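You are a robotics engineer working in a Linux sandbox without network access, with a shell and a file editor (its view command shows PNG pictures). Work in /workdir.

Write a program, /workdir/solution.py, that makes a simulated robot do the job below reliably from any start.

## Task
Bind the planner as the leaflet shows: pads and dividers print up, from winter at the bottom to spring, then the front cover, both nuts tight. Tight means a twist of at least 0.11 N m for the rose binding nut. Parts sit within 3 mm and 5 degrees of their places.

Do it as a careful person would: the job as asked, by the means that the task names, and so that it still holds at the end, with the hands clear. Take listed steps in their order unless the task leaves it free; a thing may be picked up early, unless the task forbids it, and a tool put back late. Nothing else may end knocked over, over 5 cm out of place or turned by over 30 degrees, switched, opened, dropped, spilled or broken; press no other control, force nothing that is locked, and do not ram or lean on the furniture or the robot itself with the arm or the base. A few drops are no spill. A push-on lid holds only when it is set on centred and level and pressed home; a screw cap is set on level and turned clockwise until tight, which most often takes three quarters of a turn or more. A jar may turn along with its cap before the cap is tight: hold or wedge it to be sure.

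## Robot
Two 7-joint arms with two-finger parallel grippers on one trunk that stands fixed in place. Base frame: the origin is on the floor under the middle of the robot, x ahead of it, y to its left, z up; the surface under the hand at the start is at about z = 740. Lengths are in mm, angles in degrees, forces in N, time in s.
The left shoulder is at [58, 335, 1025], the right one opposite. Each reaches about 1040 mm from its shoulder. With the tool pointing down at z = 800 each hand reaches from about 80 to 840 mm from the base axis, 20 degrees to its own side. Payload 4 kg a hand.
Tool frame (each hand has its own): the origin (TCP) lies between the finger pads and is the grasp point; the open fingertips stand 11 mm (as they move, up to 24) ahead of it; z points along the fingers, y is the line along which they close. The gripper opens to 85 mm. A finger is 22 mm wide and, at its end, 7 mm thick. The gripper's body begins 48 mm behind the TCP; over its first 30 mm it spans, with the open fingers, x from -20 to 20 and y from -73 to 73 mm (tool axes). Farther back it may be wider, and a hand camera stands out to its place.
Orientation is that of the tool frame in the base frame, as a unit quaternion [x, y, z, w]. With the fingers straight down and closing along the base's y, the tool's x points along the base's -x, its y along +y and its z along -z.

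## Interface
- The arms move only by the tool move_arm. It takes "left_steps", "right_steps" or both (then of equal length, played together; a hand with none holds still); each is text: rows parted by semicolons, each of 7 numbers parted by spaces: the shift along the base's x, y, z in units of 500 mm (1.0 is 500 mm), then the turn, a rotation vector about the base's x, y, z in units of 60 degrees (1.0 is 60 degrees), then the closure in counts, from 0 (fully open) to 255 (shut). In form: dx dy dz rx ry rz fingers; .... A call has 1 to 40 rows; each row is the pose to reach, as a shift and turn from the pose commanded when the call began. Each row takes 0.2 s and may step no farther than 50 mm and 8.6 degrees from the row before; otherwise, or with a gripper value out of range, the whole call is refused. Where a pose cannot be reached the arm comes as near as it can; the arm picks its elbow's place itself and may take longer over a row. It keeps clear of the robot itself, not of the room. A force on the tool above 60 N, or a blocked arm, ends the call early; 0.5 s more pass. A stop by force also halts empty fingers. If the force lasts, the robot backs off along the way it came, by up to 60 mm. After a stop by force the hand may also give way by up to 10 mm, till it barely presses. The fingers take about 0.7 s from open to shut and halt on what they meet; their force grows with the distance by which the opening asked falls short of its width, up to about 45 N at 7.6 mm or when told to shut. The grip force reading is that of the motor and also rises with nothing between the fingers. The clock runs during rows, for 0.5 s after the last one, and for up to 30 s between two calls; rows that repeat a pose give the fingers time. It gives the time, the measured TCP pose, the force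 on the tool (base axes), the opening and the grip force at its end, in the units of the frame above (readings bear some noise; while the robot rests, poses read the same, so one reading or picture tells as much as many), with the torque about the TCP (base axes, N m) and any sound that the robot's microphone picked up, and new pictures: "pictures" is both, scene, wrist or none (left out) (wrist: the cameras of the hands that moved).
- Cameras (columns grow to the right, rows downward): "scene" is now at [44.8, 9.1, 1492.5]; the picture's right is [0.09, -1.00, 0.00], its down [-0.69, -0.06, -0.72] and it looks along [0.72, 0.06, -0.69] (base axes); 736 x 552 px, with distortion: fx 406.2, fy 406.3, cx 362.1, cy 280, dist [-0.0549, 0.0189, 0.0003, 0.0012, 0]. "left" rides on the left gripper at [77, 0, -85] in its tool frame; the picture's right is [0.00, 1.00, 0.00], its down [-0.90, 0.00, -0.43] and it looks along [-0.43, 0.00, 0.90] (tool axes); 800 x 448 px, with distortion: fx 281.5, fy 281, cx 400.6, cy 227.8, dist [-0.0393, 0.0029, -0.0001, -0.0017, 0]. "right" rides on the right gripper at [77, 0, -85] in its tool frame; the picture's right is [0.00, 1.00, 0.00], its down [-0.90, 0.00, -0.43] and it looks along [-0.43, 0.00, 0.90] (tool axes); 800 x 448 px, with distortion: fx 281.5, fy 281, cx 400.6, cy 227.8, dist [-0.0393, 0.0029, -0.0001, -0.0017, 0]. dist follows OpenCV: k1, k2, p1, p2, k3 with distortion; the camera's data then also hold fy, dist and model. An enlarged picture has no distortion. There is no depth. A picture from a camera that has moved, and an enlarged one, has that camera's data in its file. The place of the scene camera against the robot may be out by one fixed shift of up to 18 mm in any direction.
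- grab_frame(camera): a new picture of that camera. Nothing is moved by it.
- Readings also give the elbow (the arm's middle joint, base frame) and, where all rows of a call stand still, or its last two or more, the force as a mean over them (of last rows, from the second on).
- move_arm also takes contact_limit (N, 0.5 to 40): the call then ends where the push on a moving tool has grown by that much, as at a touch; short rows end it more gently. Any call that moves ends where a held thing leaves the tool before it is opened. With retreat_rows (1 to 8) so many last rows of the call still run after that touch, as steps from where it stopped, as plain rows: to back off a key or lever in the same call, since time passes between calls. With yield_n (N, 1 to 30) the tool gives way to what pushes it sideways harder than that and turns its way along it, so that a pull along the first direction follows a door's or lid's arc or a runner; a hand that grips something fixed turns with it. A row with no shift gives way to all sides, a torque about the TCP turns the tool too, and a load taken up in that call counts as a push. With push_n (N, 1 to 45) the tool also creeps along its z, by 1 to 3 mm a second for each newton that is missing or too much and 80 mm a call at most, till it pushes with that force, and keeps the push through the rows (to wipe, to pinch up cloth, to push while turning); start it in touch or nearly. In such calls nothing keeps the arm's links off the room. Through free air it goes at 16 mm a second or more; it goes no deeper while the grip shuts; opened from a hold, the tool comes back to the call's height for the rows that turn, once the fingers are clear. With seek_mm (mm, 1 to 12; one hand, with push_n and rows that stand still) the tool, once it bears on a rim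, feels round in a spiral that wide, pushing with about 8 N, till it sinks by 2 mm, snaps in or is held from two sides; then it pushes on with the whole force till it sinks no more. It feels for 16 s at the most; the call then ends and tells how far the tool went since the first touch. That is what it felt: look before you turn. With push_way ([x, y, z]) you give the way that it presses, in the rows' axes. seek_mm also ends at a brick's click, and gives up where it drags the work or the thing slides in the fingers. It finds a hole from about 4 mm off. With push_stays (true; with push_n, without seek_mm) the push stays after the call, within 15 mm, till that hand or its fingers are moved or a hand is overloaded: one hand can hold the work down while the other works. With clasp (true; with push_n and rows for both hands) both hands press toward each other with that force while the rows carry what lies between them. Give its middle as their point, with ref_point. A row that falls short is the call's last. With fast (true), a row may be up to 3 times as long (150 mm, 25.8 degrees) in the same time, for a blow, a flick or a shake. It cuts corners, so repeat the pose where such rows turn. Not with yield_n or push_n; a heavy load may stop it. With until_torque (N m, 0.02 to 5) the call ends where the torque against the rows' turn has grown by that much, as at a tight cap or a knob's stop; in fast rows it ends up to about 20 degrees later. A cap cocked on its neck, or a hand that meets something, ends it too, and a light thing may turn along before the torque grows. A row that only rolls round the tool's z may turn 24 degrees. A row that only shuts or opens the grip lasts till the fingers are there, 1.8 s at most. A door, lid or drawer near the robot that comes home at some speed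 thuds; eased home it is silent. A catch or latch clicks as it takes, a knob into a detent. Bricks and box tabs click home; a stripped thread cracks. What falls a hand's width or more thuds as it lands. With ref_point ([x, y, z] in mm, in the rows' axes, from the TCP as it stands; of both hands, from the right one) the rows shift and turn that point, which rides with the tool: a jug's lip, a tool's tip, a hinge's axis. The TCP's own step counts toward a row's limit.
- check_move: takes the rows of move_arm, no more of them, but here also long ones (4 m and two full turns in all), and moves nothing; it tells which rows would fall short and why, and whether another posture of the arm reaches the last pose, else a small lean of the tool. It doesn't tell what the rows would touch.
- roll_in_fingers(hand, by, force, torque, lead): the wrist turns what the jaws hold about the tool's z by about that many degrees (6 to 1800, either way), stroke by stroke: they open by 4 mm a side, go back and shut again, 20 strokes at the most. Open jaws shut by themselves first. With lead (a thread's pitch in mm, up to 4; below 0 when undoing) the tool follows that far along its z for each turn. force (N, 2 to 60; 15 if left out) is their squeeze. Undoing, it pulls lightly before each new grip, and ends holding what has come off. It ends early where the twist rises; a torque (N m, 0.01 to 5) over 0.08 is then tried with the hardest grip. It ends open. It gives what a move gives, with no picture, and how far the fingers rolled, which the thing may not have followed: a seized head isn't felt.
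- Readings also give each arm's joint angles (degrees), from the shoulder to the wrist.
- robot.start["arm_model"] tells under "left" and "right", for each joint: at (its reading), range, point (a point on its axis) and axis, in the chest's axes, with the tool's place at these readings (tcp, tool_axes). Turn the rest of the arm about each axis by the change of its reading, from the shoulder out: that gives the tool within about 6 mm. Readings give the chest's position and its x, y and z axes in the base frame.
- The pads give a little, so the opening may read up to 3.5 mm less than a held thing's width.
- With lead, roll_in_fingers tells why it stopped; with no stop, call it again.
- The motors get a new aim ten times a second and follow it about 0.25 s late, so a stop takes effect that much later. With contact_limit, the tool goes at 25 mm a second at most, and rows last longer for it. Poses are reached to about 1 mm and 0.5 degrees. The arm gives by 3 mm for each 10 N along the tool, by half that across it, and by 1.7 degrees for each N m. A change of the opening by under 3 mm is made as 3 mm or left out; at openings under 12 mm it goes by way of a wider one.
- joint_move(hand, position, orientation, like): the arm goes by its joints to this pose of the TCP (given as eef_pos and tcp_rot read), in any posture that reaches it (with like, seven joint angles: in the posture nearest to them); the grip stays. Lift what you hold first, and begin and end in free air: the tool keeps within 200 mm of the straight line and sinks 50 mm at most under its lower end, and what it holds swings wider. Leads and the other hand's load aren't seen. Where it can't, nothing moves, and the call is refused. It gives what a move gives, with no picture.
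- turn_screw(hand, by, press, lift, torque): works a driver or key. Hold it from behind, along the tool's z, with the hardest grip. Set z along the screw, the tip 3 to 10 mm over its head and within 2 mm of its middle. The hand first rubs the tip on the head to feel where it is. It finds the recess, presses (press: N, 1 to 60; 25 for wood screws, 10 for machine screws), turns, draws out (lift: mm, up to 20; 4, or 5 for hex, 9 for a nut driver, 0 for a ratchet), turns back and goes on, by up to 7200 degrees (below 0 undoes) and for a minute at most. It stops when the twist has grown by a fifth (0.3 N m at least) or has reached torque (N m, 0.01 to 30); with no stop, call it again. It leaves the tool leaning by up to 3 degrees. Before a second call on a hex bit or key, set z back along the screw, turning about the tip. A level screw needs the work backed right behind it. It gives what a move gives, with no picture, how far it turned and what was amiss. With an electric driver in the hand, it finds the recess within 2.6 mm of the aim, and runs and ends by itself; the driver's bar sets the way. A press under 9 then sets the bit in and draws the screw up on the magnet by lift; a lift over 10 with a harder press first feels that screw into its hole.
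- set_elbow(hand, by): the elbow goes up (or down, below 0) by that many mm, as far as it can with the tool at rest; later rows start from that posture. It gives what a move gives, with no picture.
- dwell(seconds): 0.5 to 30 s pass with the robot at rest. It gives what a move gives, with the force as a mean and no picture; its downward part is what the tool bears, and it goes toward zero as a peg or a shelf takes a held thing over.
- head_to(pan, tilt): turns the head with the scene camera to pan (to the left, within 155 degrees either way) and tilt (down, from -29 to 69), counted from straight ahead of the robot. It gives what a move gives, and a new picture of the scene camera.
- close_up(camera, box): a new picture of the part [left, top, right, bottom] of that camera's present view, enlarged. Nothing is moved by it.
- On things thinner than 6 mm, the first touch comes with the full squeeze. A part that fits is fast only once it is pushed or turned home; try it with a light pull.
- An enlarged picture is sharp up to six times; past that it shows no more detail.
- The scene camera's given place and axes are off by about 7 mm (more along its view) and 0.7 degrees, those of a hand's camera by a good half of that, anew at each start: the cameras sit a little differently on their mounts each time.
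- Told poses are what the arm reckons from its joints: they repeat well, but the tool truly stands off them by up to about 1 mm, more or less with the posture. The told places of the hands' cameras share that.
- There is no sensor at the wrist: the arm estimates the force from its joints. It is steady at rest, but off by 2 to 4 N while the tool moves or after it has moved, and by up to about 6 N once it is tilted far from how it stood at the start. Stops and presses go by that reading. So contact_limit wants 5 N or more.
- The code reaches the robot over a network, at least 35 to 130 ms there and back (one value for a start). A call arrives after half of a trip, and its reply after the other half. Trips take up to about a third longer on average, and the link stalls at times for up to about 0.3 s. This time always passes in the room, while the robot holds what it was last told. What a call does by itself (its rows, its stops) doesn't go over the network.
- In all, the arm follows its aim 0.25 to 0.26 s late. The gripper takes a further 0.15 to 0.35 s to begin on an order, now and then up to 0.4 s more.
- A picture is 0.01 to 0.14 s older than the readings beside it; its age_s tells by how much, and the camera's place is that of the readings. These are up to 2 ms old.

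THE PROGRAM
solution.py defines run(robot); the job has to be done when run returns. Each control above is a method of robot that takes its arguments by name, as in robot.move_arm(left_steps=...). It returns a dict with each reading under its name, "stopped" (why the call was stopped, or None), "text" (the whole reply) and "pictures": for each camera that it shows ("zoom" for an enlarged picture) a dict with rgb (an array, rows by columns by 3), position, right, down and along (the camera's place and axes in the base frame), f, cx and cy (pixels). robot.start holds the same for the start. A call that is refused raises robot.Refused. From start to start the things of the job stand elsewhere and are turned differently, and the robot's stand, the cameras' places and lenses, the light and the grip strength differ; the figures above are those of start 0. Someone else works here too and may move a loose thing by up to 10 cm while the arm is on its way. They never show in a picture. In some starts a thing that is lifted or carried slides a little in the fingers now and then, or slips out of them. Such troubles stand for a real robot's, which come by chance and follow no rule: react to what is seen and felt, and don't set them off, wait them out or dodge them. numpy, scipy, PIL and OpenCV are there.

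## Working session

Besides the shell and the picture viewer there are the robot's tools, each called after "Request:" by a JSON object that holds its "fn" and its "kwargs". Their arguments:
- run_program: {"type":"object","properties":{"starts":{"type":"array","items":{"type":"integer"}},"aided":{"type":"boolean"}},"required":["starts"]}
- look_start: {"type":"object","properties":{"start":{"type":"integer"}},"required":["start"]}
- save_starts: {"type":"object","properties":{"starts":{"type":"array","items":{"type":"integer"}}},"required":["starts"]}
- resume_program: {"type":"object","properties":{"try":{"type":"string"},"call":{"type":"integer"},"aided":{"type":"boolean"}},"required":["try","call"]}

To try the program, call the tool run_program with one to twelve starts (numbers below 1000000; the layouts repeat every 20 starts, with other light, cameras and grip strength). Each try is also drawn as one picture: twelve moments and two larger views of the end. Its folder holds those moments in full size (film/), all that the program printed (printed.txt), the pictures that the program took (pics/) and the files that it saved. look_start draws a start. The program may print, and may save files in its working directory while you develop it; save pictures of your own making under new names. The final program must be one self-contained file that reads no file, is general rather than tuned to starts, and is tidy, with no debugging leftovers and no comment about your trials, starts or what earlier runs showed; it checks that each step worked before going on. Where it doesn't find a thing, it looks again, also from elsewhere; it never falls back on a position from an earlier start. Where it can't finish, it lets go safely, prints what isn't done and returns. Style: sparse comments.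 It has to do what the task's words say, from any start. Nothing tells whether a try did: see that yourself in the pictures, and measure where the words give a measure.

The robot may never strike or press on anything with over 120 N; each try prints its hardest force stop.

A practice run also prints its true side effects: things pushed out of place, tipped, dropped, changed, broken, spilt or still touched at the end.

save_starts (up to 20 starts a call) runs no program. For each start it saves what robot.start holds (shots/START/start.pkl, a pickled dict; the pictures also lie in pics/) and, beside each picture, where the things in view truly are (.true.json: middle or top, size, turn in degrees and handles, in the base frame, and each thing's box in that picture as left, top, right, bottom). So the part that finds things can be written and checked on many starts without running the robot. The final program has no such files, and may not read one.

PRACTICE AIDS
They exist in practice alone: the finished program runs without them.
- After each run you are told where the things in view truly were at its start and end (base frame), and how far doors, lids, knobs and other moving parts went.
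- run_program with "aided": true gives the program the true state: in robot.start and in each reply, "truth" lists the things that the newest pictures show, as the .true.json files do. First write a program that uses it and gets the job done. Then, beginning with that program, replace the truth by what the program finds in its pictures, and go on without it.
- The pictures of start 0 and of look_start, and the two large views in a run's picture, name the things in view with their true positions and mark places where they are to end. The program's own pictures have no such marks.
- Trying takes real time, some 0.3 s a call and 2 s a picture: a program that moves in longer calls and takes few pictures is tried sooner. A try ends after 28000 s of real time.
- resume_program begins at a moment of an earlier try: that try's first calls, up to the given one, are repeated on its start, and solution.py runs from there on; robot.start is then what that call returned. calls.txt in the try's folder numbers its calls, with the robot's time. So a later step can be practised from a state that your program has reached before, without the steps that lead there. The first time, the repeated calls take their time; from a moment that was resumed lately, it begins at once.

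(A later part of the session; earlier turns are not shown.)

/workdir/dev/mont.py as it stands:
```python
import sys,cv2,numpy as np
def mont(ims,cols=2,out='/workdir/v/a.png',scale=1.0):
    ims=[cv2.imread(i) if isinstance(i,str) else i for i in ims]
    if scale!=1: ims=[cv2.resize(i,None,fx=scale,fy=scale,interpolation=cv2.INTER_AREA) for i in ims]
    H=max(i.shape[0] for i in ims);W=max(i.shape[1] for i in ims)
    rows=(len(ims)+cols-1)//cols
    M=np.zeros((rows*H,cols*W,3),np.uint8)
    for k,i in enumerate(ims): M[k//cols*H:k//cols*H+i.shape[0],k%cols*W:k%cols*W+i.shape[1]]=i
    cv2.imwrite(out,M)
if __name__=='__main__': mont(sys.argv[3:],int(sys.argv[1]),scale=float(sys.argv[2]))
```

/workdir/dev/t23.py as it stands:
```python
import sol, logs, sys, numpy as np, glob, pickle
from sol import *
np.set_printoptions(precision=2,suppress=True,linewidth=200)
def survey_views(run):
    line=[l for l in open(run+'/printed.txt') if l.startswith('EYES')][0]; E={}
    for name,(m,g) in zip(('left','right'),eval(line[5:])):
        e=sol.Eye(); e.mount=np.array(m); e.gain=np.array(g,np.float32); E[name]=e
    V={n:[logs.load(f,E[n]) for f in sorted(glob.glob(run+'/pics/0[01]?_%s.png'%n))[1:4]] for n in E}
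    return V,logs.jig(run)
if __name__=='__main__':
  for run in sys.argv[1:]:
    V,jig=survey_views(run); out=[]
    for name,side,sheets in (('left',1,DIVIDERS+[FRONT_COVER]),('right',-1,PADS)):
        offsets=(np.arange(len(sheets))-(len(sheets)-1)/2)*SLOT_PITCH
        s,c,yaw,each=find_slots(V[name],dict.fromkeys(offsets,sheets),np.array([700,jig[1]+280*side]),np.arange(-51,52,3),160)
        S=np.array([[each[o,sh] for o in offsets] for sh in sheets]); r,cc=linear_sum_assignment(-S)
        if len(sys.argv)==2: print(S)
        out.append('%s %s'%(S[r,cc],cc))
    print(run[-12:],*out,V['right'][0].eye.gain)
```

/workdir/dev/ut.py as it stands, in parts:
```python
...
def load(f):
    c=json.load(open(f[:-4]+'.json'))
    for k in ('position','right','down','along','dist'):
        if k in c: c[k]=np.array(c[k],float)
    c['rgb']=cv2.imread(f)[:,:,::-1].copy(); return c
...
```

```bash
cd /workdir; sed -n 1480,1740p dev/sol.py; cat dev/t26.py; cat dev/dbg.py
```

```text
        """A clear place on the table where the arm can let go of a nut at that lean, and the yaw for it."""
        best, found = -np.inf, None
        for x, y in product((55, 70, 90, 115), range(-100, 101, 25)):
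            foot = np.array([self.edge + x, y, TABLE])
            facing, room = arm.facing(foot), self.room(foot[None] + 5 * Z, foot - 20 * Z)
            plan = self.plan_grip(arm, foot, [lean], facing + np.arange(-90, 91, 30))
            if plan and plan.room > 3 and room > 22:
                merit = min(room, 70, x) - abs(y - self.jig[1] / 2) / 20 - abs(plan.yaw - facing) / 4
                if merit > best:
                    best, found = merit, (foot, plan.yaw)
        return found

    def stroke(self, arm):
        """The lean at which the arm can swing round its post, and the yaws where a stroke begins and ends."""
        post = self.post(arm.side)
        facing = arm.facing(post)
        for half, most in ((42, 40), (33, 46), (27, 50)):
            for lean in range(30, most + 1):
                if arm.reaches(*nut_grip(post + 10 * heading(facing), lean, facing + half)):
                    return lean, facing + half, facing - half
        raise Stuck("the %s post is out of reach" % arm.name)

    def search_nuts(self, arm):
        """Places where a loose nut seems to lie, the likeliest first."""
        for x, offsets in ((600, (90, -20)), (680, (300, 160)), (680, (-220, -100))):
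            viewer = arm if offsets[0] > 0 else self.other(arm)
            self.make_way(viewer)
            views = [self.overview(viewer, self.jig[1] + arm.side * out, x) for out in offsets]
            spots = find_nuts(views, TABLE) + find_nuts(views, self.stack_top)
            spots = sorted((spot for spot in spots if self.may_be_loose(spot[1])), key=lambda spot: -spot[0])
            self.loose_nuts = [foot for score, foot in spots if score > 0.7][:2]
            yield from sorted(self.loose_nuts, key=lambda foot: -arm.side * foot[1])
            yield from [foot for score, foot in spots if score <= 0.7][:2]

    def floor_under(self, face):
        if clearance(np.r_[face[:2], TABLE], [rack.base() for rack in self.racks] + self.jig_boxes()) > 0:
            return TABLE
        return self.stack_top if self.on_stack(face) else max(face[2] - NUT_HEIGHT, TABLE)

    def may_be_loose(self, foot):
        on_jig = np.all(np.abs((foot - self.jig) @ turn(Z, self.jig_yaw))[:2] < (70, 93))
        mounted = any(np.linalg.norm(level(foot - tip)) < 14 for tip in self.capped.values())
        return on_jig == (foot[2] > JIG_TOP) and not mounted and self.edge < foot[0] < self.jig[0] + 70

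    def leans_on_post(self, foot):
        return any(np.linalg.norm(level(foot - self.post(side))) < 15 for side in (-1, 1))

    def inspect_nut(self, arm, foot):
        """Looks straight down on the place; gives the nut with the way its bore faces, or None."""
        for attempt in range(3):
            yaw = arm.facing(foot)
            above = np.r_[foot[:2], max(foot[2] + 215, self.stack_top + 150)]
            arm.aim(above - 10 * heading(yaw), leaning(36, yaw))
            near = [spot for score, spot in find_nuts([arm.look()], foot[2]) if self.may_be_loose(spot)
                    and np.linalg.norm(spot - foot) < (125 if score > 0.75 else 15)]
            if not near:
                return None
            seen = min(near, key=lambda spot: np.linalg.norm(spot - foot))
            moved, foot = np.linalg.norm(seen - foot) > 15, seen
            if not moved:
                break
        view = arm.zoom(foot + 10 * Z, 48)
        face = find_nut_face(view, foot + NUT_HEIGHT * Z, 8)
        if face is not None:
            return Nut(np.r_[face[:2], self.floor_under(face)], Z if shows_bore(view, face, X, Y) else -Z)
        found = find_nut_on_edge(view, foot + NUT_RADIUS * Z)
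        if found is None:
            return Nut(foot, -Z) if self.leans_on_post(foot) else None
        middle, axis = found
        axis = axis * np.sign(axis @ heading(yaw))
        aside = above - 100 * axis - 45 * (1 - axis @ heading(yaw)) * heading(yaw)
        arm.aim(aside, leaning(36, arm.facing(aside)))
        near_face = middle - NUT_HEIGHT / 2 * axis
        toward = shows_bore(arm.zoom(near_face, 48), near_face, np.cross(Z, axis), Z)
        return Nut(middle - NUT_RADIUS * Z, -axis if toward else axis)

    def pick_nut(self, arm, foot, plan):
        at, axes = nut_grip(foot, *plan[1:])
        arm.opening = LOOSE
        arm.swing_to(np.r_[at[:2], max(at[2] + 60, self.stack_top + 35)], axes)
        arm.go((at + (22 if plan.room > 0 else 65) * Z, axes), settle=1)
        if arm.feel(at, axes, limit=7) and arm.at[2] > at[2] + (2 if plan.room > 0 else 7):
            raise Retry("the fingers met something above the nut")
        arm.grip(SHUT)
        if not NUT_HEIGHT - 3.5 < arm.width < 2 * NUT_RADIUS + 4:
            arm.grip(LOOSE)
            raise Retry("the fingers did not close on the nut")

    def lift_nut(self, arm):
        arm.go((self.aloft(arm.at), arm.axes), step=20)
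        self.check_hold(arm, NUT_HEIGHT, "nut")

    @staticmethod
    def nut_moves(nut):
        """Ways to take a nut and tip it toward lying on its bore, the best first: leans, yaws, change of lean."""
        plain, ahead = (0, 10, -10, 20, 35), bearing(nut.bore)
        if abs(nut.bore[2]) < 0.5:
            square = ahead + np.add.outer(range(0, 360, 90), (0, -15, 15)).ravel()
            return [([50], [ahead], -55), ([0], [ahead + 180], 55), (plain, square, 0)]
        return [([58], None, -74), ([-12], None, 72)] * int(nut.bore[2] > 0) + [(plain, None, 0)]

    def rearrange_nut(self, first, nut):
        """Sets a nut down on a clear spot, tipped where that is needed and possible; gives the spot."""
        for (leans, yaws, tip), arm in product(self.nut_moves(nut), (first, self.other(first))):
            plan = self.plan_grip(arm, nut.foot, leans, yaws)
            usable = plan and plan.room > (0 if tip else -4) and arm.overreach(nut.foot[1]) < 20
            spot = usable and self.free_spot(arm, plan.lean + tip)
            if spot:
                self.make_way(arm)
                self.move_nut(arm, nut, plan, leaning(plan.lean + tip, spot[1]), spot[0])
                self.withdraw(arm)
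                return spot[0]
        raise Retry("there is no room to take the nut")

    def move_nut(self, arm, nut, plan, axes, spot):
        self.pick_nut(arm, nut.foot, plan)

        def half_height(bore):
            return NUT_HEIGHT / 2 * abs(bore[2]) + NUT_RADIUS * np.linalg.norm(level(bore))

        held = arm.axes.T @ (nut.foot + half_height(nut.bore) * Z - arm.at)
        height = max(half_height(axes @ arm.axes.T @ nut.bore), -((hand_points(23) - held) @ axes[2]).min())
        at = spot + (height + 1.5) * Z - axes @ held
        self.lift_nut(arm)
        arm.swing_to(self.aloft(at), axes)
        arm.go((at + 12 * Z, axes), step=30)
        self.check_hold(arm, NUT_HEIGHT, "nut")
        arm.feel(at, axes, limit=6)
        arm.grip(28.0)
        arm.grip(LOOSE)
        arm.shift(60 * Z, step=20)

    def fetch_nut(self, arm, lean):
        """Takes a nut that lies on its bore, at the lean that the post needs."""
        for foot in self.search_nuts(arm):
            for attempt in range(8):
                viewer = self.other(arm) if arm.overreach(foot[1]) else arm
                self.make_way(viewer)
                nut = self.inspect_nut(viewer, foot)
                if nut is None:
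                    break
                self.loose_nuts = [other for other in self.loose_nuts if np.linalg.norm(other - nut.foot) > 15]
                ready = viewer is arm and nut.bore[2] < -0.5 and not self.leans_on_post(nut.foot)
                plan = ready and self.plan_grip(arm, nut.foot, [lean])
                if plan and plan.room > 2.5:
                    self.pick_nut(arm, nut.foot, plan)
                    return nut
                foot = self.rearrange_nut(viewer, nut)
        raise Retry("no loose nut was found")

    def fit_nut(self, arm):
        if arm not in self.capped:
            self.hover(arm, self.post(arm.side))
            face = self.face_on_post(arm, self.post(arm.side), POST_TOP - 2)
            self.capped[arm] = self.mount_nut(arm) if face is None else np.r_[face[:2], POST_TOP]
        self.tighten_nut(arm, self.capped[arm])

    def hover(self, arm, tip):
        """Brings the open fingers just above where a nut on that post would be."""
        at, axes = nut_grip(tip + 13 * Z, *self.stroke(arm)[:2])
        arm.opening = LOOSE
        arm.go((at + 25 * Z, axes), (at, axes), settle=2)

    def mount_nut(self, arm):
        """Sets a nut on the arm's post and keeps hold of it; gives the post's tip."""
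        lean, start, _ = self.stroke(arm)
        nut = self.fetch_nut(arm, lean)
        held = arm.axes.T @ (nut.foot + NUT_HEIGHT * Z - arm.at)
        self.lift_nut(arm)
        axes, ahead, tip = leaning(lean, start), heading(start), self.post(arm.side)
        for attempt in range(4):
            beside = tip - 23 * ahead + (NUT_HEIGHT + 7) * Z - axes @ held
            arm.go((beside + 12 * Z, axes), (beside, axes), step=30, settle=2)
            self.check_hold(arm, 2 * NUT_RADIUS, "nut")
            view = arm.zoom(tip - 15 * ahead + 10 * Z, 50)
            face, seen = find_nut_face(view, arm.at + arm.axes @ held, 9), find_tip(view, self.post(arm.side))
            if face is None or seen is None:
                continue
            held, tip = arm.axes.T @ (face - arm.at), seen
            for height in (4, 2.5):
                arm.go((tip + (NUT_HEIGHT + height) * Z - axes @ held, axes), step=10, settle=1)
            arm.shift(-7 * Z, step=1.5, settle=1)
            self.check_hold(arm, 2 * NUT_RADIUS, "nut")
            face = find_nut_face(arm.zoom(tip + 10 * Z, 40), arm.at + arm.axes @ held, 6)
            if face is None or np.linalg.norm(level(face - tip)) < 1.6:
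                return tip
            arm.shift(10 * Z, step=5)
        self.set_nut_aside(arm, lean, held)
        raise Retry("the nut did not go onto the post")

    def set_nut_aside(self, arm, lean, held):
        spot = self.free_spot(arm, lean)
        if spot:
            axes = leaning(lean, spot[1])
            at = spot[0] + (NUT_HEIGHT + 8) * Z - axes @ held
            arm.go((np.r_[at[:2], arm.at[2] + 10], axes), (at, axes), step=30)

    @staticmethod
    def face_on_post(arm, tip, foot):
        for half_width, lower in ((40, 0), (60, 4)):
            face = find_nut_face(arm.zoom(tip, half_width), np.r_[tip[:2], foot - lower + NUT_HEIGHT], 5)
            if face is not None and np.linalg.norm(level(face - tip)) < 3.5:
                return face
        return None

    def nut_level(self, arm, tip, guess):
        """Height of the underside of the nut on that post."""
        face = self.face_on_post(arm, tip, guess)
        if face is None:
            del self.capped[arm]
            raise Retry("the %s nut is not on its post" % arm.name)
        return face[2] - NUT_HEIGHT

    def tighten_nut(self, arm, tip):
        """Turns the nut clockwise in strokes until it is down and stays put for three turns of the full grip."""
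        lean, start, end = self.stroke(arm)
        yaws, per_turn = np.linspace(start, end, 12), 4 if start - end > 75 else 6
        seat, foot, levels = self.stack_top, POST_TOP - 2, []

        def row(yaw, opening):
            # Pads that slide round a tight nut stay on it only while it sits midway between their edges.
            return (*nut_grip(np.r_[tip[:2], max(foot, seat + 0.5)], lean, yaw, (45 - lean) / 4.3), opening)

        if not arm.loaded:
            self.hover(arm, tip)
            foot = min(foot, self.nut_level(arm, tip, foot))
            arm.feel(*row(start, LOOSE)[:2])
        for count in range(20 * per_turn):
            braced = arm.loaded
            at, axes = arm.commanded if braced else row(start, SHUT)[:2]
            grip = [] if braced else [(at, axes, LOOSE), (at, axes, SHUT)]
            press = 2.5 * (foot > POST_TOP - 3 and not braced)
            spins = [turn(Z, yaw - start) for yaw in yaws[1:]]
            if arm.play(grip + [(tip + spin @ (at - tip) - press * Z, spin @ axes, SHUT) for spin in spins], braced):
                raise Retry("a stroke on the %s nut was stopped" % arm.name)
            if not self.holds(arm, 2 * NUT_RADIUS):
                arm.grip(LOOSE)
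                raise Retry("the fingers did not close on the %s nut" % arm.name)
            foot -= THREAD_PITCH / per_turn
            back = [(*arm.commanded, LOOSE)] + [row(yaw, LOOSE) for yaw in yaws[-2::-1]]
            if arm.play(back + back[-1:], braced=True):
                raise Retry("the fingers caught on the %s nut" % arm.name)
            if count % per_turn == 0:
                levels.append(self.nut_level(arm, tip, max(foot, seat)))
                foot = min(levels[-2:])
                if len(levels) > 3 and np.ptp(levels[-4:]) < 1.1 * THREAD_PITCH and foot < seat + 4:
                    arm.shift(45 * Z, step=15)
                    return self.withdraw(arm)
        raise Stuck("the %s nut does not come down" % arm.name)


def run(robot):
    job = Job(robot)
    try:
        job.work()
        print("The planner is bound.")
    except Stuck as trouble:
        with suppress(Stuck):
            job.clear_hands()
        print("Stopped: %s. Not done: %s." % (trouble, ", ".join(job.to_do)))
import sol, logs, sys, numpy as np, glob, pickle
from sol import *
from t23 import survey_views
np.set_printoptions(precision=0,suppress=True,linewidth=200)
def odd_map(views, grid):
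    odd = np.ones(grid.shape[:2])
    for view in views:
        rgb = view.sample(view.rgb(), grid) + 1e-3
        tint = np.log(rgb / rgb[..., 1:2])
        share = np.clip(tint @ np.log(TABLE_TINT) / np.sum(np.log(TABLE_TINT) ** 2), 0, 2)
        off = np.linalg.norm(tint - share[..., None] * np.log(TABLE_TINT), axis=2)
        odd *= ((off > 0.2) | (rgb.max(2) < 0.2)) & view.sees(grid)
    return odd
ims=[]
for run in sorted(glob.glob('../runs/031_*')+glob.glob('../runs/036_*')+glob.glob('../runs/037_*')):
    V,jig=survey_views(run); edge=jig[0]-240
    grid=plane(np.r_[edge+205,jig[1],TABLE+10],X,Y,190,720,4)
    m=np.where(grid[...,1]>jig[1],odd_map(V['left'][1:],grid),odd_map(V['right'][1:],grid))
    ims.append(np.pad(m[::-1,::-1]*255,2,constant_values=128))
ims=np.array(ims).reshape(-1,4,*ims[0].shape); cv2.imwrite('../v/a.png',np.vstack([np.hstack(r) for r in ims]).astype(np.uint8))


# ======== development logging
import time as _time, traceback as _tb
np.set_printoptions(precision=2, suppress=True, linewidth=250)
_N = [0]
def _short(v):
    if isinstance(v, (tuple, list)) and not hasattr(v, "_fields"): return "(" + ", ".join(_short(x) for x in list(v)[:5]) + ")"
    if isinstance(v, dict): return "{..}"
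    if isinstance(v, (float, np.floating)): return "%.2f" % v
    if isinstance(v, Grip): return "%s at %s z %s y %s open %.0f dip %.0f" % (v.arm.name, v.at, v.tool[:, 2], v.tool[:, 1], v.opening, np.linalg.norm(turn_between(np.eye(3), v.swing)))
    if isinstance(v, Sheet): return v.name
    if isinstance(v, Arm): return v.name
    if isinstance(v, np.ndarray): return str(v).replace("\n", "")
    if isinstance(v, (Job, Rack, View)): return "-"
    return str(v)
def _wrap(f, name, before=False):
    def g(*a, **k):
        if before: print("##", name, _short(a[1:]))
        r = f(*a, **k)
        if not before or r is not None: print("   =", name, _short(r))
        return r
    return g
for _n in "find_jig calibrate find_slots find_edge find_holes find_tip sheet_rise shows_print find_nuts find_nut_face shows_bore find_nut_on_edge find_stray find_table_edge".split():
    globals()[_n] = _wrap(globals()[_n], _n)
for _n in "survey bind mount_nut tighten_nut nut_level inspect_nut pick_nut rearrange_nut clear_hands refind_rack free_spot has_dropped_home in_slot read_sheet plan_face_grip lift_sheet hand_over plan_drag drag_spot".split():
    if hasattr(Job, _n): setattr(Job, _n, _wrap(getattr(Job, _n), _n, _n != "nut_level"))
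class _Robot:
    def __init__(s, r): s._r = r; s.start = r.start; s.Refused = r.Refused
    def __getattr__(s, n):
        f = getattr(s._r, n)
        def g(**k):
            try: r = f(**k)
            except s.Refused as e: print("REFUSED", n, e); raise
            _N[0] += 1
            h = k.get("hand") or ("left" if "left_steps" in k else "right" if "right_steps" in k else None)
            if n == "check_move": print("%3d check" % _N[0], h, r["text"][:200].replace("\n", " "))
            elif h:
                g_ = lambda key: np.array(r[h + "_" + key])
                print("%3d t=%.1f %s %s p%s e%.0f q%s F%s T%s w%.1f g%.0f %s" % (_N[0], r["clock"], n[:4], h[0], g_("eef_pos"), g_("elbow")[1], g_("joint angles").round().astype(int), g_("wrist_force"), g_("ft_torque"), g_("gripper_width"), g_("finger_force"), "STOP " + r["stopped"] if r["stopped"] else ""))
                for line in r["text"].splitlines():
                    if any(w in line for w in ("heard", "sound", "crack", "thud", "click")): print("   SOUND", line)
            else: print("%3d pic %s %s" % (_N[0], n, k.get("camera")))
            s.truth = r.get("truth") or getattr(s, "__dict__").get("truth")
            if isinstance(s.truth, dict): s.truth = s.truth["things"]
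            return r
        return g
_calibrate = calibrate
def calibrate(views, eyes, *a):
    r = _calibrate(views, eyes, *a)
    print("EYES", [(e.mount.round(3).tolist(), e.gain.round(3).tolist()) for e in eyes]); return r
_run = run
def run(robot): _run(_Robot(robot))

_finish = _run
def run(robot):
    try: _finish(_Robot(robot))
    finally: print(" " * 2500)
```

```bash
cd /workdir; ls runs | tail -14; cat dev/mkresume.py; cat dev/e10.py; cat dev/t21.py; cat dev/t23.py | head -40; cat dev/logs.py; cat dev/brief.sh
```

```text
036_start116
036_start119
037_start52
037_start53
037_start54
037_start55
037_start56
037_start57
037_start58
037_start59
037_start60
037_start66
037_start67
037_start71
import sys, re, logs, numpy as np
run=sys.argv[1]
L=open(run+'/printed.txt').read().splitlines()
eyes=[l for l in L if l.startswith('EYES')][-1][5:]
cal=logs.nums([l for l in L if '= calibrate' in l][-1])
edge=logs.nums([l for l in L if '= find_table_edge' in l][-1])[0]
slots=[logs.nums(l)[1:5].tolist() for l in L if '= find_slots' in l][-2:]
print(f'''

def run(robot):
    robot.start["pictures"] = {{n: robot.grab_frame(camera=n)["pictures"][n] for n in ("left", "right")}}
    robot = _Robot(robot)
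    job = Job(robot)
    for arm, (m, g) in zip(job.arms, {eyes}):
        arm.eye.mount, arm.eye.gain = np.array(m), np.array(g, np.float32)
    job.jig, job.jig_yaw, job.edge = np.array({cal[:3].tolist()}), {cal[3]}, {edge}
    job.bound, job.lifted = list(ORDER), dict.fromkeys(ORDER, 1)
    for s, sheets in zip({slots}, (DIVIDERS + [FRONT_COVER], PADS)):
        job.racks.append(Rack(job.arms[int(s[1] < job.jig[1])], dict.fromkeys(sheets, 0), np.array(s[:3]), s[3]))
    job.capped[job.arms[0]] = job.post(1)
    def nuts(): return [(t["centre"], t["tilt"]) for t in robot.truth or [] if t["name"] == "rose binding nut"]
    inspect = Job.inspect_nut
    def inspect_nut(self, arm, foot):
        r = inspect(self, arm, foot); print("## seen", r and (r.foot, r.bore), "TRUTH", nuts()); return r
    Job.inspect_nut = inspect_nut
    try:
        for arm in job.arms[::-1]:
            job.persist(job.fit_nut, arm, tries=5)
        print("## ALL DONE")
    except Stuck as e:
        print("Stopped:", e)
    finally: print(" " * 2500)
''')


def arm_drop(job, robot, plan):
    """plan: sheet index -> row of the carry at which the fingers open, or (dx, dy, dz) off the posts' tips"""
    carry = Job.carry_sheet
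    def carry_sheet(self, sheet, arm, hold):
        row = plan.pop(ORDER.index(sheet), None)
        if row is None: return carry(self, sheet, arm, hold)
        if isinstance(row, tuple):
            carry(self, sheet, arm, hold)
            arm.go(self.sheet_pose(sheet, hold, self.post(0) + np.array(row, float)), settle=1)
            print("## DROP", sheet.name, "over the posts", row)
            arm.grip(sheet.thick + 9)
            arm.play([(arm.at - 48 * arm.axes[:, 2], arm.axes, arm.opening)] * 2)
            raise Retry("dropped on purpose")
        play, left = arm.play, [row]
        def cut(rows, *a, **k):
            n = left[0]; left[0] -= len(rows)
            if n >= len(rows): return play(rows, *a, **k)
            print("## DROP", sheet.name, "row", row, "at", rows[n][0])
            play(rows[:n] + [(p, r, 30) for p, r, _ in rows[n:n + 3]])
            raise Retry("dropped on purpose")
        arm.play = cut
        try: carry(self, sheet, arm, hold)
        finally: arm.play = play
    Job.carry_sheet = carry_sheet
    locate = Job.locate_sheet
    def locate_sheet(self, sheet):
        r = locate(self, sheet)
        name = 'planner front cover' if sheet is FRONT_COVER else sheet.colour + (' page pad' if sheet in PADS else ' tab divider')
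        print("## located t=%.0f" % max(a.reply["clock"] for a in self.arms), r[0], "tilt %.0f yaw %.0f" % (np.degrees(np.arccos(min(1, r[1][2, 2]))), bearing(r[1][:, 0]) % 180), "nuts", self.loose_nuts,
              "TRUTH", [(t["centre"], t["yaw"], t["tilt"]) for t in robot.truth or [] if t["name"] in (name, "rose binding nut")])
        return r
    Job.locate_sheet = locate_sheet
def run(robot):
    robot = _Robot(robot)
    job = Job(robot)
    bind = Job.locate_sheet
    def capped(self, sheet):
        if max(a.reply["clock"] for a in self.arms) > LIMIT: raise Stuck("test time is up")
        return bind(self, sheet)
    Job.locate_sheet = capped
    rng = np.random.default_rng(int(abs(robot.start["left_eef_pos"][0] * 10)) + SEED)
    def chance():
        if rng.random() < OVER: return tuple(rng.normal(0, 4, 2).round(1)) + (int(rng.integers(5, 17)),)
        return int(rng.integers(*ROWS))
    arm_drop(job, robot, dict(PLAN) or {int(k): chance() for k in rng.permutation(COUNT)[:DROPS]})
    try:
        job.persist(job.survey)
        while len(job.bound) < COUNT:
            job.persist(job.bind, ORDER[len(job.bound)])
        for arm in job.arms if COUNT == 9 and NUTS else ():
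            job.persist(job.fit_nut, arm, tries=12)
        print("## ALL DONE")
    except Stuck as e:
        print("Stopped:", e)
    finally: print(" " * 2500)
OVER, ROWS, DROPS, NUTS = 0.3, (0, 36), 3, False
# offline coverage: for random nut poses, is there a first move?
import sol, logs, numpy as np, pickle, glob, time
from sol import *
from collections import Counter
class R: start=pickle.load(open('../shots/12/start.pkl','rb')); Refused=KeyError
rng=np.random.default_rng(1); C=Counter(); bad=[]; t0=time.time(); n=0
for run in sorted(glob.glob('../runs/031_*')):
    L=open(run+'/printed.txt').read().splitlines()
    job=Job(R); cal=logs.nums([l for l in L if '= calibrate' in l][0]); job.jig=cal[:3]; job.edge=logs.nums([l for l in L if '= find_table_edge' in l][0])[0]
    job.bound=list(ORDER); job.lifted=dict.fromkeys(ORDER,1)
    for s,sheets in zip([logs.nums(l)[1:5] for l in L if '= find_slots' in l][:2],(DIVIDERS+[FRONT_COVER],PADS)):
        job.racks.append(Rack(job.arms[int(s[1]<job.jig[1])],dict.fromkeys(sheets,0),s[:3],s[3]))
    job.make_way=job.withdraw=lambda a:None
    got=[]; job.move_nut=lambda arm,nut,plan,axes,spot: got.append((plan.lean,round(np.degrees(np.arcsin(axes[2,0])))))
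    import functools; job.free_spot=functools.lru_cache(None)(job.free_spot)
    for k in range(60):
        foot=np.array([rng.uniform(job.edge+15,job.jig[0]+40),job.jig[1]+rng.normal(0,130),TABLE])
        if clearance(foot+Z,job.obstacles())<9: continue
        foot[2]=job.floor_under(foot+20*Z)
        kind=['up','down','edge'][k%3]; bore={'up':Z,'down':-Z,'edge':heading(rng.uniform(0,360))}[kind]; n+=1
        try: job.rearrange_nut(job.arms[int(foot[1]<0)],Nut(foot,bore)); C[kind,got[-1] if got[-1][0]!=got[-1][1] else 'plain']+=1
        except Retry: C[kind,'none']+=1; bad.append((kind,(foot-job.jig)[:2].round().tolist(),round(clearance(foot+Z,job.obstacles()))))
print(sorted(C.items(),key=str)); print(bad[:30]); print((time.time()-t0)/n)
import sol, logs, sys, numpy as np, glob, pickle
from sol import *
np.set_printoptions(precision=2,suppress=True,linewidth=200)
def survey_views(run):
    line=[l for l in open(run+'/printed.txt') if l.startswith('EYES')][0]; E={}
    for name,(m,g) in zip(('left','right'),eval(line[5:])):
        e=sol.Eye(); e.mount=np.array(m); e.gain=np.array(g,np.float32); E[name]=e
    V={n:[logs.load(f,E[n]) for f in sorted(glob.glob(run+'/pics/0[01]?_%s.png'%n))[1:4]] for n in E}
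    return V,logs.jig(run)
if __name__=='__main__':
  for run in sys.argv[1:]:
    V,jig=survey_views(run); out=[]
    for name,side,sheets in (('left',1,DIVIDERS+[FRONT_COVER]),('right',-1,PADS)):
        offsets=(np.arange(len(sheets))-(len(sheets)-1)/2)*SLOT_PITCH
        s,c,yaw,each=find_slots(V[name],dict.fromkeys(offsets,sheets),np.array([700,jig[1]+280*side]),np.arange(-51,52,3),160)
        S=np.array([[each[o,sh] for o in offsets] for sh in sheets]); r,cc=linear_sum_assignment(-S)
        if len(sys.argv)==2: print(S)
        out.append('%s %s'%(S[r,cc],cc))
    print(run[-12:],*out,V['right'][0].eye.gain)
import json, glob, re, numpy as np
from PIL import Image
import sol
def load(path, eye):
    d=json.load(open(path.replace('.png','.json'))); d['rgb']=np.array(Image.open(path).convert('RGB'))
    v=sol.View(d, eye); v.path=path; return v
def eyes(run):
    line=[l for l in open(run+'/printed.txt') if l.startswith('EYES')][-1]
    out={}
    for name,(m,g) in zip(('left','right'),eval(line[5:])):
        e=sol.Eye(); e.mount=np.array(m); e.gain=np.array(g,np.float32); out[name]=e
    return out
def nums(s): return np.array([float(x) for x in re.findall(r'-?\d+\.?\d*(?:e-?\d+)?',s)])
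def events(run):
    """yields (picture path, camera, following result lines, section)"""
    files=sorted((f for f in glob.glob(run+'/pics/*.png') if not f.split('/')[-1].startswith('000')), key=lambda f:int(f.split('/')[-1].split('_')[0]))
    out=[]; sec=''; k=0
    for l in open(run+'/printed.txt'):
        if l.startswith('## bind') or l.startswith('## mount') or l.startswith('## drop'): sec=l.strip()
        m=re.match(r'\s*\d+ pic (\w+) (\w+)',l)
        if m and m.group(1) in('close_up','grab_frame'):
            out.append([files[k],m.group(2),[],sec]); k+=1
        elif l.startswith('   =') and out: out[-1][2].append(l.strip())
    return out
def jig(run):
    return nums([l for l in open(run+'/printed.txt') if '= calibrate' in l][-1])[:3]
#!/bin/bash
# condensed log
grep -E "^##|Trying|While|STOP|SOUND|REFUSED|Stopped|bound|Traceback|Error|= plan_|= drag_spot|= in_slot|= has_dropped_home True|= find_stray" "$1/printed.txt" | grep -vE "carry_sheet|thread_sheet|## in_slot|## has_drop|## clear_hands|## plan_|## drag_spot|## read_sheet|## lift_sheet|as much as was asked" | sed -E 's/ T\[[^]]*\]//; s/array//g; s/  +/ /g' | cut -c1-${2:-200}
```

```bash
cd /workdir; grep -n "find_stray\|plan_drag\|drag_spot\|Trying\|Stopped\|find_slots\|calibrate\|EYES\|table_edge" runs/037_start53/printed.txt | cut -c1-230; sed -n 155,185p runs/037_start53/calls.txt | cut -c1-120
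```

```text
35:   = calibrate ([764.73 -28.41 778.  ], 0.01, 0.21)
36:EYES [([2.874, 0.413, -5.826, 0.003, -0.165, 0.081], [0.9629999995231628, 0.9929999709129333, 1.0440000295639038]), ([0.673, -0.722, 0.055, 0.091, 0.062, 0.228], [0.9309999942779541, 0.9980000257492065, 1.0709999799728394])]
41:   = find_table_edge 525.73
42:   = find_slots (0.56, [731.3  292.38 861.  ], -24, {..})
43:   = find_slots (0.66, [ 717.64 -258.97  853.  ], 30, {..})
224:Trying again: the left hand did not arrive (stopped in row 4 (left hand): the held thing left the tool; the commanded pose is now the measured one)
249:   = find_stray (0.32, [797.14 446.29 739.96], [[-0.93 -0.37  0.02] [ 0.37 -0.93 -0.01] [ 0.02  0.    1.  ]])
264:   = find_stray (0.36, [796.91 446.68 738.73], [[-0.93 -0.37  0.  ] [ 0.37 -0.93 -0.01] [ 0.01 -0.01  1.  ]])
269:## plan_drag (summer divider, [796.91 446.68 741.  ], [[-0.93 -0.37  0.  ] [ 0.37 -0.93  0.  ] [ 0.    0.    1.  ]], 0)
270:   = plan_drag [-103.92   60.      0.  ]
271:## drag_spot (summer divider, [796.91 446.68 741.  ], [[-0.93 -0.37  0.  ] [ 0.37 -0.93  0.  ] [ 0.    0.    1.  ]], [-103.92   60.      0.  ], 0)
272:   = drag_spot [808.91 446.68 741.  ]
294:   = find_stray (0.24, [662.45 438.45 867.32], [[ 0.41 -0.91  0.12] [ 0.73  0.4   0.55] [-0.55 -0.14  0.82]])
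309:   = find_stray (0.19, [685.82 451.04 885.49], [[ 0.32  0.92 -0.21] [ 0.66 -0.38 -0.65] [-0.68  0.07 -0.73]])
310:   = find_stray (0.42, [697.88 491.27 754.25], [[-0.93 -0.37 -0.03] [ 0.37 -0.93  0.05] [-0.05  0.03  1.  ]])
315:## plan_drag (summer divider, [697.91 491.22 753.26], [[-0.93 -0.37 -0.03] [ 0.37 -0.93  0.05] [-0.05  0.03  1.  ]], 0)
316:   = plan_drag [-103.92   60.      0.  ]
317:## drag_spot (summer divider, [697.91 491.22 753.26], [[-0.93 -0.37 -0.03] [ 0.37 -0.93  0.05] [-0.05  0.03  1.  ]], [-103.92   60.      0.  ], 0)
318:   = drag_spot [683.7  511.73 751.72]
341:   = find_stray (0.20, [801.12 -28.75 796.44], [[ 0.06 -0.78  0.62] [ 0.99  0.1   0.03] [-0.08  0.62  0.78]])
356:   = find_stray (0.18, [791.13 -28.61 810.61], [[ 0.01 -0.77  0.63] [ 1.    0.   -0.01] [ 0.    0.63  0.77]])
357:   = find_stray (0.23, [625.23 489.29 811.44], [[ 0.7   0.59  0.4 ] [-0.05  0.6  -0.8 ] [-0.71  0.54  0.45]])
414:Trying again: the fingers did not close on the summer divider
440:   = find_stray (0.21, [801.39 -28.12 796.35], [[ 0.06 -0.78  0.62] [ 1.    0.09  0.02] [-0.07  0.62  0.78]])
455:   = find_stray (0.18, [789.72 -29.26 812.59], [[ 0.02 -0.78  0.63] [ 1.    0.04  0.02] [-0.04  0.63  0.78]])
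456:   = find_stray (0.22, [634.6  481.72 812.95], [[-0.58 -0.59  0.56] [-0.08 -0.64 -0.76] [ 0.81 -0.49  0.32]])
509:Trying again: the fingers did not close on the summer divider
535:   = find_stray (0.20, [791.95 -29.51 809.26], [[-0.02 -0.78  0.63] [ 1.   -0.03 -0.  ] [ 0.02  0.63  0.78]])
550:   = find_stray (0.18, [792.06 -28.19 808.86], [[ 0.   -0.78  0.62] [ 1.    0.01  0.  ] [-0.01  0.62  0.78]])
551:   = find_stray (0.23, [624.28 491.   809.65], [[-0.71 -0.6   0.37] [ 0.07 -0.59 -0.8 ] [ 0.7  -0.54  0.46]])
614:Trying again: the fingers did not close on the summer divider
640:   = find_stray (0.20, [792.14 -28.12 808.9 ], [[ 0.01 -0.78  0.63] [ 1.    0.01  0.  ] [-0.01  0.63  0.78]])
655:   = find_stray (0.17, [791.16 -28.46 810.16], [[-0.01 -0.78  0.63] [ 1.   -0.01  0.  ] [ 0.    0.63  0.78]])
656:   = find_stray (0.24, [627.74 487.7  812.95], [[-0.33  0.83 -0.45] [-0.12 -0.51 -0.85] [-0.94 -0.22  0.27]])
661:## plan_drag (summer divider, [627.86 487.93 812.88], [[-0.33  0.83 -0.45] [-0.12 -0.51 -0.85] [-0.94 -0.22  0.27]], 0)
662:   = plan_drag [ -31.06 -115.91    0.  ]
663:## drag_spot (summer divider, [627.86 487.93 812.88], [[-0.33  0.83 -0.45] [-0.12 -0.51 -0.85] [-0.94 -0.22  0.27]], [ -31.06 -115.91    0.  ], 0)
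664:   = drag_spot [631.03 493.88 836.95]
687:   = find_stray (0.22, [792.25 -28.24 808.87], [[-0.01 -0.78  0.63] [ 1.   -0.01  0.  ] [ 0.    0.63  0.78]])
702:   = find_stray (0.17, [791.57 -29.39 809.52], [[-0.01 -0.78  0.63] [ 1.   -0.01  0.  ] [ 0.    0.63  0.78]])
703:   = find_stray (0.22, [627.63 486.35 814.9 ], [[-0.33  0.84 -0.44] [-0.11 -0.49 -0.86] [-0.94 -0.24  0.26]])
708:## plan_drag (summer divider, [627.74 486.58 814.84], [[-0.33  0.84 -0.44] [-0.11 -0.49 -0.86] [-0.94 -0.24  0.26]], 1)
709:   = plan_drag [ -31.06 -115.91    0.  ]
710:## drag_spot (summer divider, [627.74 486.58 814.84], [[-0.33  0.84 -0.44] [-0.11 -0.49 -0.86] [-0.94 -0.24  0.26]], [ -31.06 -115.91    0.  ], 1)
711:   = drag_spot [630.66 492.33 838.99]
734:   = find_stray (0.19, [792.63 -28.39 808.36], [[ 0.01 -0.77  0.64] [ 1.    0.02  0.01] [-0.02  0.64  0.77]])
749:   = find_stray (0.16, [805.05 -29.26 794.7 ], [[ 0.05 -0.72  0.7 ] [ 1.    0.08  0.  ] [-0.06  0.69  0.72]])
750:   = find_stray (0.22, [626.17 490.66 807.24], [[-0.69 -0.59  0.42] [ 0.03 -0.6  -0.8 ] [ 0.72 -0.54  0.44]])
807:Trying again: the fingers did not close on the summer divider
833:   = find_stray (0.19, [798.41 -28.26 800.26], [[ 0.1  -0.77  0.63] [ 0.99  0.16  0.04] [-0.13  0.62  0.78]])
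848:   = find_stray (0.16, [807.76 -33.85 788.67], [[-0.18  0.75  0.63] [-0.97 -0.26  0.04] [ 0.19 -0.6   0.77]])
849:   = find_stray (0.23, [627.26 489.13 811.35], [[-0.32  0.83 -0.45] [-0.12 -0.51 -0.85] [-0.94 -0.21  0.27]])
854:## plan_drag (summer divider, [627.38 489.35 811.28], [[-0.32  0.83 -0.45] [-0.12 -0.51 -0.85] [-0.94 -0.21  0.27]], 0)
855:   = plan_drag [ -31.06 -115.91    0.  ]
856:## drag_spot (summer divider, [627.38 489.35 811.28], [[-0.32  0.83 -0.45] [-0.12 -0.51 -0.85] [-0.94 -0.21  0.27]], [ -31.06 -115.91    0.  ], 0)
857:   = drag_spot [630.49 495.21 835.39]
880:   = find_stray (0.19, [793.48 -27.87 808.38], [[ 0.01 -0.78  0.63] [ 1.    0.02  0.01] [-0.02  0.63  0.78]])
895:   = find_stray (0.17, [792.58 -29.05 809.09], [[-0.01 -0.77  0.63] [ 1.   -0.01  0.01] [ 0.    0.63  0.77]])
896:   = find_stray (0.23, [634.78 483.55 811.05], [[ 0.59 -0.6  -0.55] [ 0.09 -0.63  0.77] [-0.81 -0.5  -0.32]])
946:Trying again: the right hand did not arrive (stopped in row 2 (right hand): the arm was blocked (hand on the other arm); the commanded pose is now the measured one)
951:Stopped: the right hand did not arrive (stopped in row 2 (right hand): the arm was blocked (hand on the other arm); the commanded pose is now the measured one). Not done: summer divider, spring pad, spring divider, front cover
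155 300.4 s move_arm
156 301.6 s move_arm
157 303.1 s move_arm
158 304.0 s set_elbow
159 306.6 s joint_move
160 308.6 s move_arm
161 308.8 s close_up
162 312.0 s joint_move
163 314.7 s move_arm
164 314.8 s grab_frame
165 316.9 s move_arm
166 317.0 s grab_frame
167 319.0 s move_arm
168 319.2 s grab_frame
169 322.3 s joint_move
170 324.8 s move_arm
171 324.9 s grab_frame
172 327.0 s move_arm
173 327.1 s grab_frame
174 329.1 s move_arm
175 329.3 s grab_frame
176 332.5 s joint_move
177 339.8 s move_arm
178 340.0 s grab_frame
179 342.6 s move_arm
180 342.7 s grab_frame
181 344.6 s move_arm
182 344.8 s grab_frame
183 347.7 s joint_move
184 350.3 s move_arm
185 350.5 s grab_frame
```

```bash
cd /workdir; cat dev/pic.py; python3 dev/pic.py runs/037_start53 168 182
```

```text
import sys, os, re
def pic(run, call):
    calls=[int(l.split()[0]) for l in open(run+'/calls.txt') if l.split()[-1] in ('grab_frame','close_up')]
    files=sorted(f for f in os.listdir(run+'/pics') if f.endswith('.png') and not f.startswith('000'))
    files.sort(key=lambda f:int(f.split('_')[0]))
    return run+'/pics/'+files[calls.index(call)]
if __name__=='__main__': print(' '.join(pic(sys.argv[1],int(c)) for c in sys.argv[2:]))
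runs/037_start53/pics/199_left.png runs/037_start53/pics/214_left.png
```

View /workdir/v/a.png

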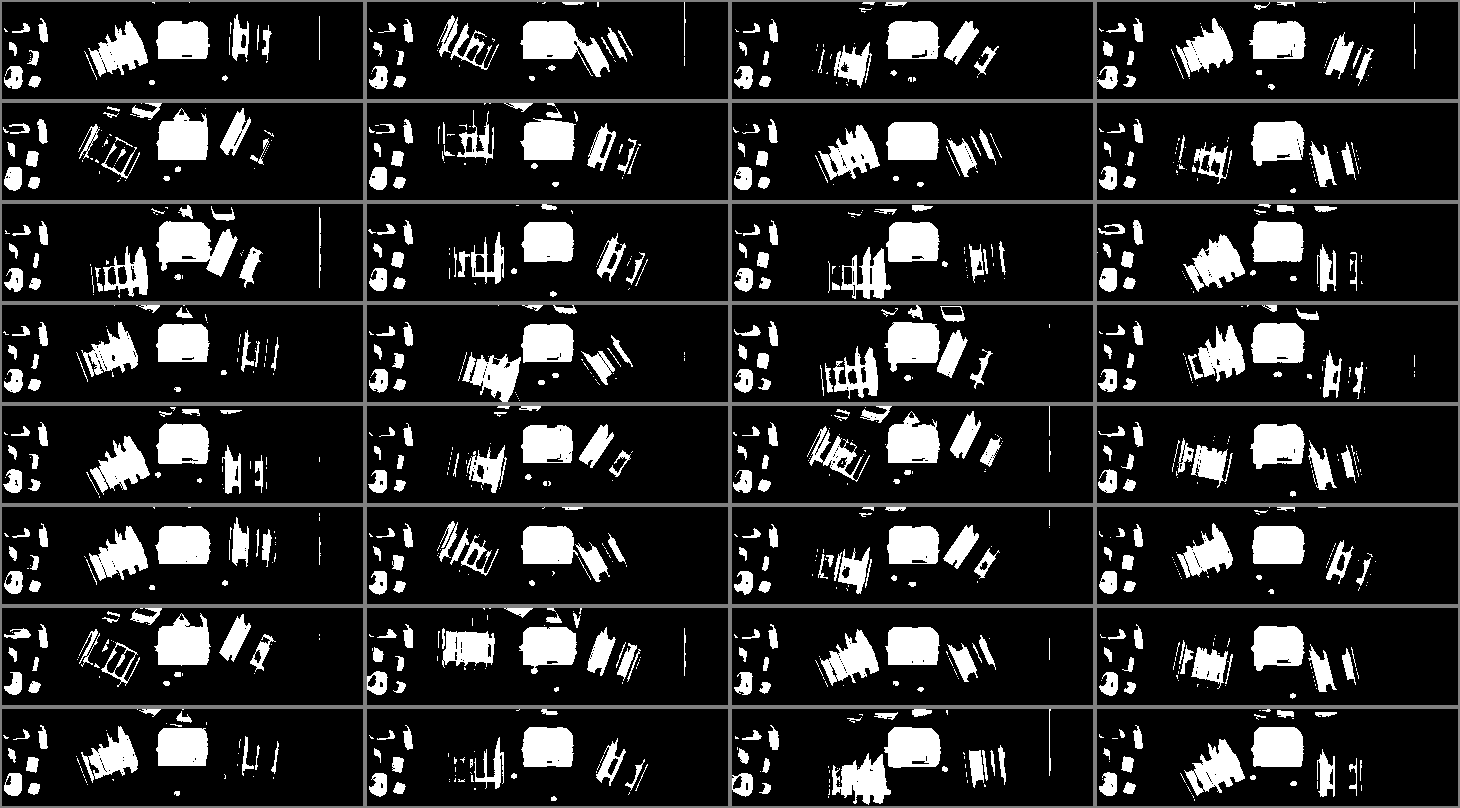

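```bash
cd /workdir; python3 dev/mont.py 2 0.9 runs/037_start53/pics/199_left.png runs/037_start53/pics/214_left.png
```

```text
(no output)
```

View /workdir/v/a.png

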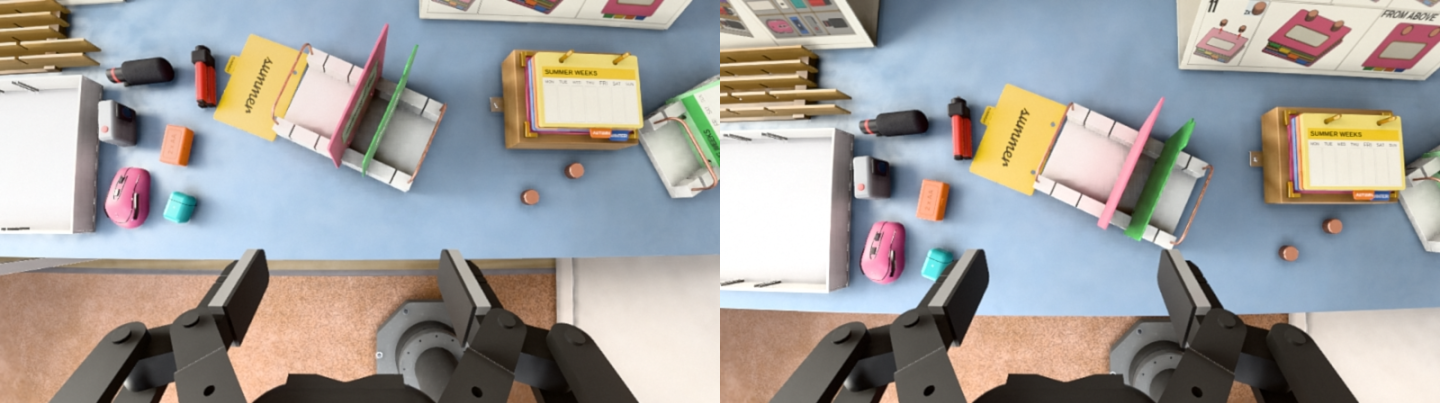

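```bash
cd /workdir/dev; cat t12.py; echo ------; cat t9.py | head -50; ls ../runs | sed 's/_start.*//' | uniq -c | tr '\n' ' '; grep -c "## located" ../runs/*/printed.txt | awk -F: '$2>0' | sed 's/.*runs.//; s/.printed.txt//' | tr '\n' ' '; nproc
```

```text
import pickle, logs, sol, sys, numpy as np, time, cv2
from sol import *
from PIL import Image
np.set_printoptions(precision=2, suppress=True, linewidth=200)
def prepare(c):
    job=c['job']; sheet=c['sheet']; i=ORDER.index(sheet)
    job.bound=ORDER[:i]; job.lifted={s:1 for s in ORDER[:i+1]}; job.strays={}; job.missed=[]; job.loose_nuts=[]; job.rng=np.random.default_rng(0)
    views=[logs.load(p,c['eyes'][n]) for p,n in c['pics']]
    it=iter(views*2); job.overview=lambda *a: next(it); job.withdraw=lambda a: None
    return job,sheet,views
if __name__=='__main__':
    C=pickle.load(open(sys.argv[1],'rb'))
    fs=sol.find_stray
    def f(*a):
        r=fs(*a); print('   stray %.2f'%r[0],r[1],'x',r[2][:,0],'z',r[2][:,2]); return r
    sol.find_stray=f
    for k in map(int,sys.argv[2:]):
        c=C[k]; job,sheet,views=prepare(c); t=time.time()
        print(k,sheet.name,c['truth'],c['line'])
        try: m,ax=job.locate_sheet(sheet)
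        except Stuck as e: print(e); continue
        ims=[]
        for v in views:
            im=(v.raw*255).astype(np.uint8).copy()
            pts=v.project(m+np.array([[-1,-1,0],[1,-1,0],[1,1,0],[-1,1,0]])*(sheet.length/2,sheet.depth/2,0)@ax.T)
            cv2.polylines(im,[pts.astype(np.int32)],True,(255,0,0),1)
            u,w=np.clip(v.project(m).astype(int),130,(670,318)); ims.append(im[w-130:w+130,u-130:u+130])
        Image.fromarray(np.vstack([np.hstack(ims[i:i+6]) for i in range(0,len(ims),6)])).save('/workdir/v/a.png')
------
# false positives: search for sheets that are not there
import sys
from t7 import *
for run in sys.argv[1:]:
    J=jig(run); seen=0
    for s,views,truth in cases(run):
        if id(views)==seen: continue
        seen=id(views)
        t=truth.get(NAME(PADS[0]))
        hidden=[]
        for nm in (NAME(PADS[0]),NAME(DIVIDERS[0])):
            t=truth.get(nm)
            if t and t[3]==90: hidden.append(np.array([np.array(t[1])+heading(t[2])*a*80+Z*b*62+heading(t[2]+90)*c*4 for a in(-1,1) for b in(-1,1) for c in (-1,1)]))
        if len(hidden)==2:
            sc,m,R=find_stray(views,PADS[0],np.array([490,J[1]-480,738.]),J+(110,480,110),hidden)
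            print(run[-7:],'false %.2f'%sc,m,'tilt %.0f'%np.degrees(np.arccos(abs(R[2,2]))))
      1 002       1 003       1 004       1 005       1 006       1 007       4 008       1 009       2 010       1 011       3 012       1 013       4 014       1 015       1 016       1 017       2 018       6 019       6 020       1 021       1 022      12 023       1 024       1 025       1 026       4 027       1 028       1 029       4 030      12 031       1 032       1 033       1 034       1 035       8 036      12 037 015_start12:3 016_start11:83 018_start11:8 018_start18:2 019_start0:4 019_start13:17 019_start19:10 019_start2:12 019_start6:14 019_start7:1 020_start10:19 020_start14:1 020_start15:8 020_start17:13 020_start4:16 020_start8:10 021_start14:5 022_start14:1 2
```

```bash
cd /workdir/dev; grep -l "c20.pkl\|pickle.dump" *.py; cat t11.py; cat t13.py | head -30; python3 -c "
import pickle, sol
C=pickle.load(open('c20.pkl','rb')); print(len(C)); print(C[0].keys()); print(C[0]['truth'], C[0]['line'])"
```

```text
e13.py
e17.py
e6.py
lay.py
t11.py
t13.py
t19.py
import sys, re, pickle, types, numpy as np, sol, logs
from sol import *
np.set_printoptions(precision=2, suppress=True, linewidth=200)
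def cases(run):
    eyes=logs.eyes(run); ev=logs.events(run); text=open(run+'/printed.txt').read()
    job=Job.__new__(Job)
    job.arms=[types.SimpleNamespace(name=n,side=s) for n,s in(('left',1),('right',-1))]
    class A: pass
    job.arms=[]
    for n,s in(('left',1),('right',-1)):
        a=Arm.__new__(Arm); a.name=n; a.side=s; job.arms.append(a)
    c=logs.nums([l for l in text.splitlines() if '= calibrate' in l][-1]); job.jig=c[:3]; job.jig_yaw=c[3]
    job.edge=logs.nums([l for l in text.splitlines() if '= find_table_edge' in l][-1])[0]
    views={a:[logs.load(e[0],eyes[e[1]]) for e in ev[:6] if e[1]==a.name] for a in job.arms}
    job.racks=job.read_racks(views,job.arms) or job.read_racks(views,job.arms[::-1])
    out=[]; k=-1; pics=[]; sheet=None
    for l in text.splitlines():
        m=re.match(r'## bind \((.*)\)',l)
        if m: sheet=[s for s in ORDER if s.name==m.group(1)][0]
        m=re.match(r'\s*\d+ pic (\w+) (\w+)',l)
        if m and m.group(1) in('close_up','grab_frame'):
            k+=1
            pics=pics+[ev[k][:2]] if m.group(1)=='grab_frame' else []
        if l.startswith('## located') or 'is not on the table' in l:
            t=eval(l.split('TRUTH')[1]) if 'TRUTH' in l else []
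            out.append(dict(run=run,sheet=sheet,pics=pics[-12:] if len(pics)>=12 else pics[-6:],truth=t[0] if t else None,eyes=eyes,job=job,line=l[:70])); pics=[]
    return out
if __name__=='__main__':
    allc=[]
    for run in sys.argv[2:]: allc+=cases(run)
    pickle.dump(allc,open(sys.argv[1],'wb'))
    for i,c in enumerate(allc): print(i,c['run'][-11:],c['sheet'].name,len(c['pics']),c['truth']) if c['sheet'].colour=='blue' or len(c['pics'])>6 else None
    print(len(allc))
from t12 import *
C=pickle.load(open('c20.pkl','rb'))
job,sheet,views=prepare(C[20])
for a in job.arms: a.shoulder=np.array([58,335*a.side,1025.]); a.can_follow=lambda p:True
m,ax=job.locate_sheet(sheet)
for room in (3,-4,-8):
    g=job.plan_face_grip(sheet,m,ax,room)
    print(room, g and (g.arm.name,g.at,g.tool[:,2],g.tool[:,1],g.opening))
r=job.rack_of(sheet); print(r.centre,r.yaw,{s.name:r.place_of(s) for s in r.slots})
68
dict_keys(['run', 'sheet', 'pics', 'truth', 'eyes', 'job', 'line'])
([682.0, -43.0, 765.0], -42.0, 165) ## located t=96 [681.77 -42.35 763.86] tilt 15 yaw 138 nuts [array([ 6
```

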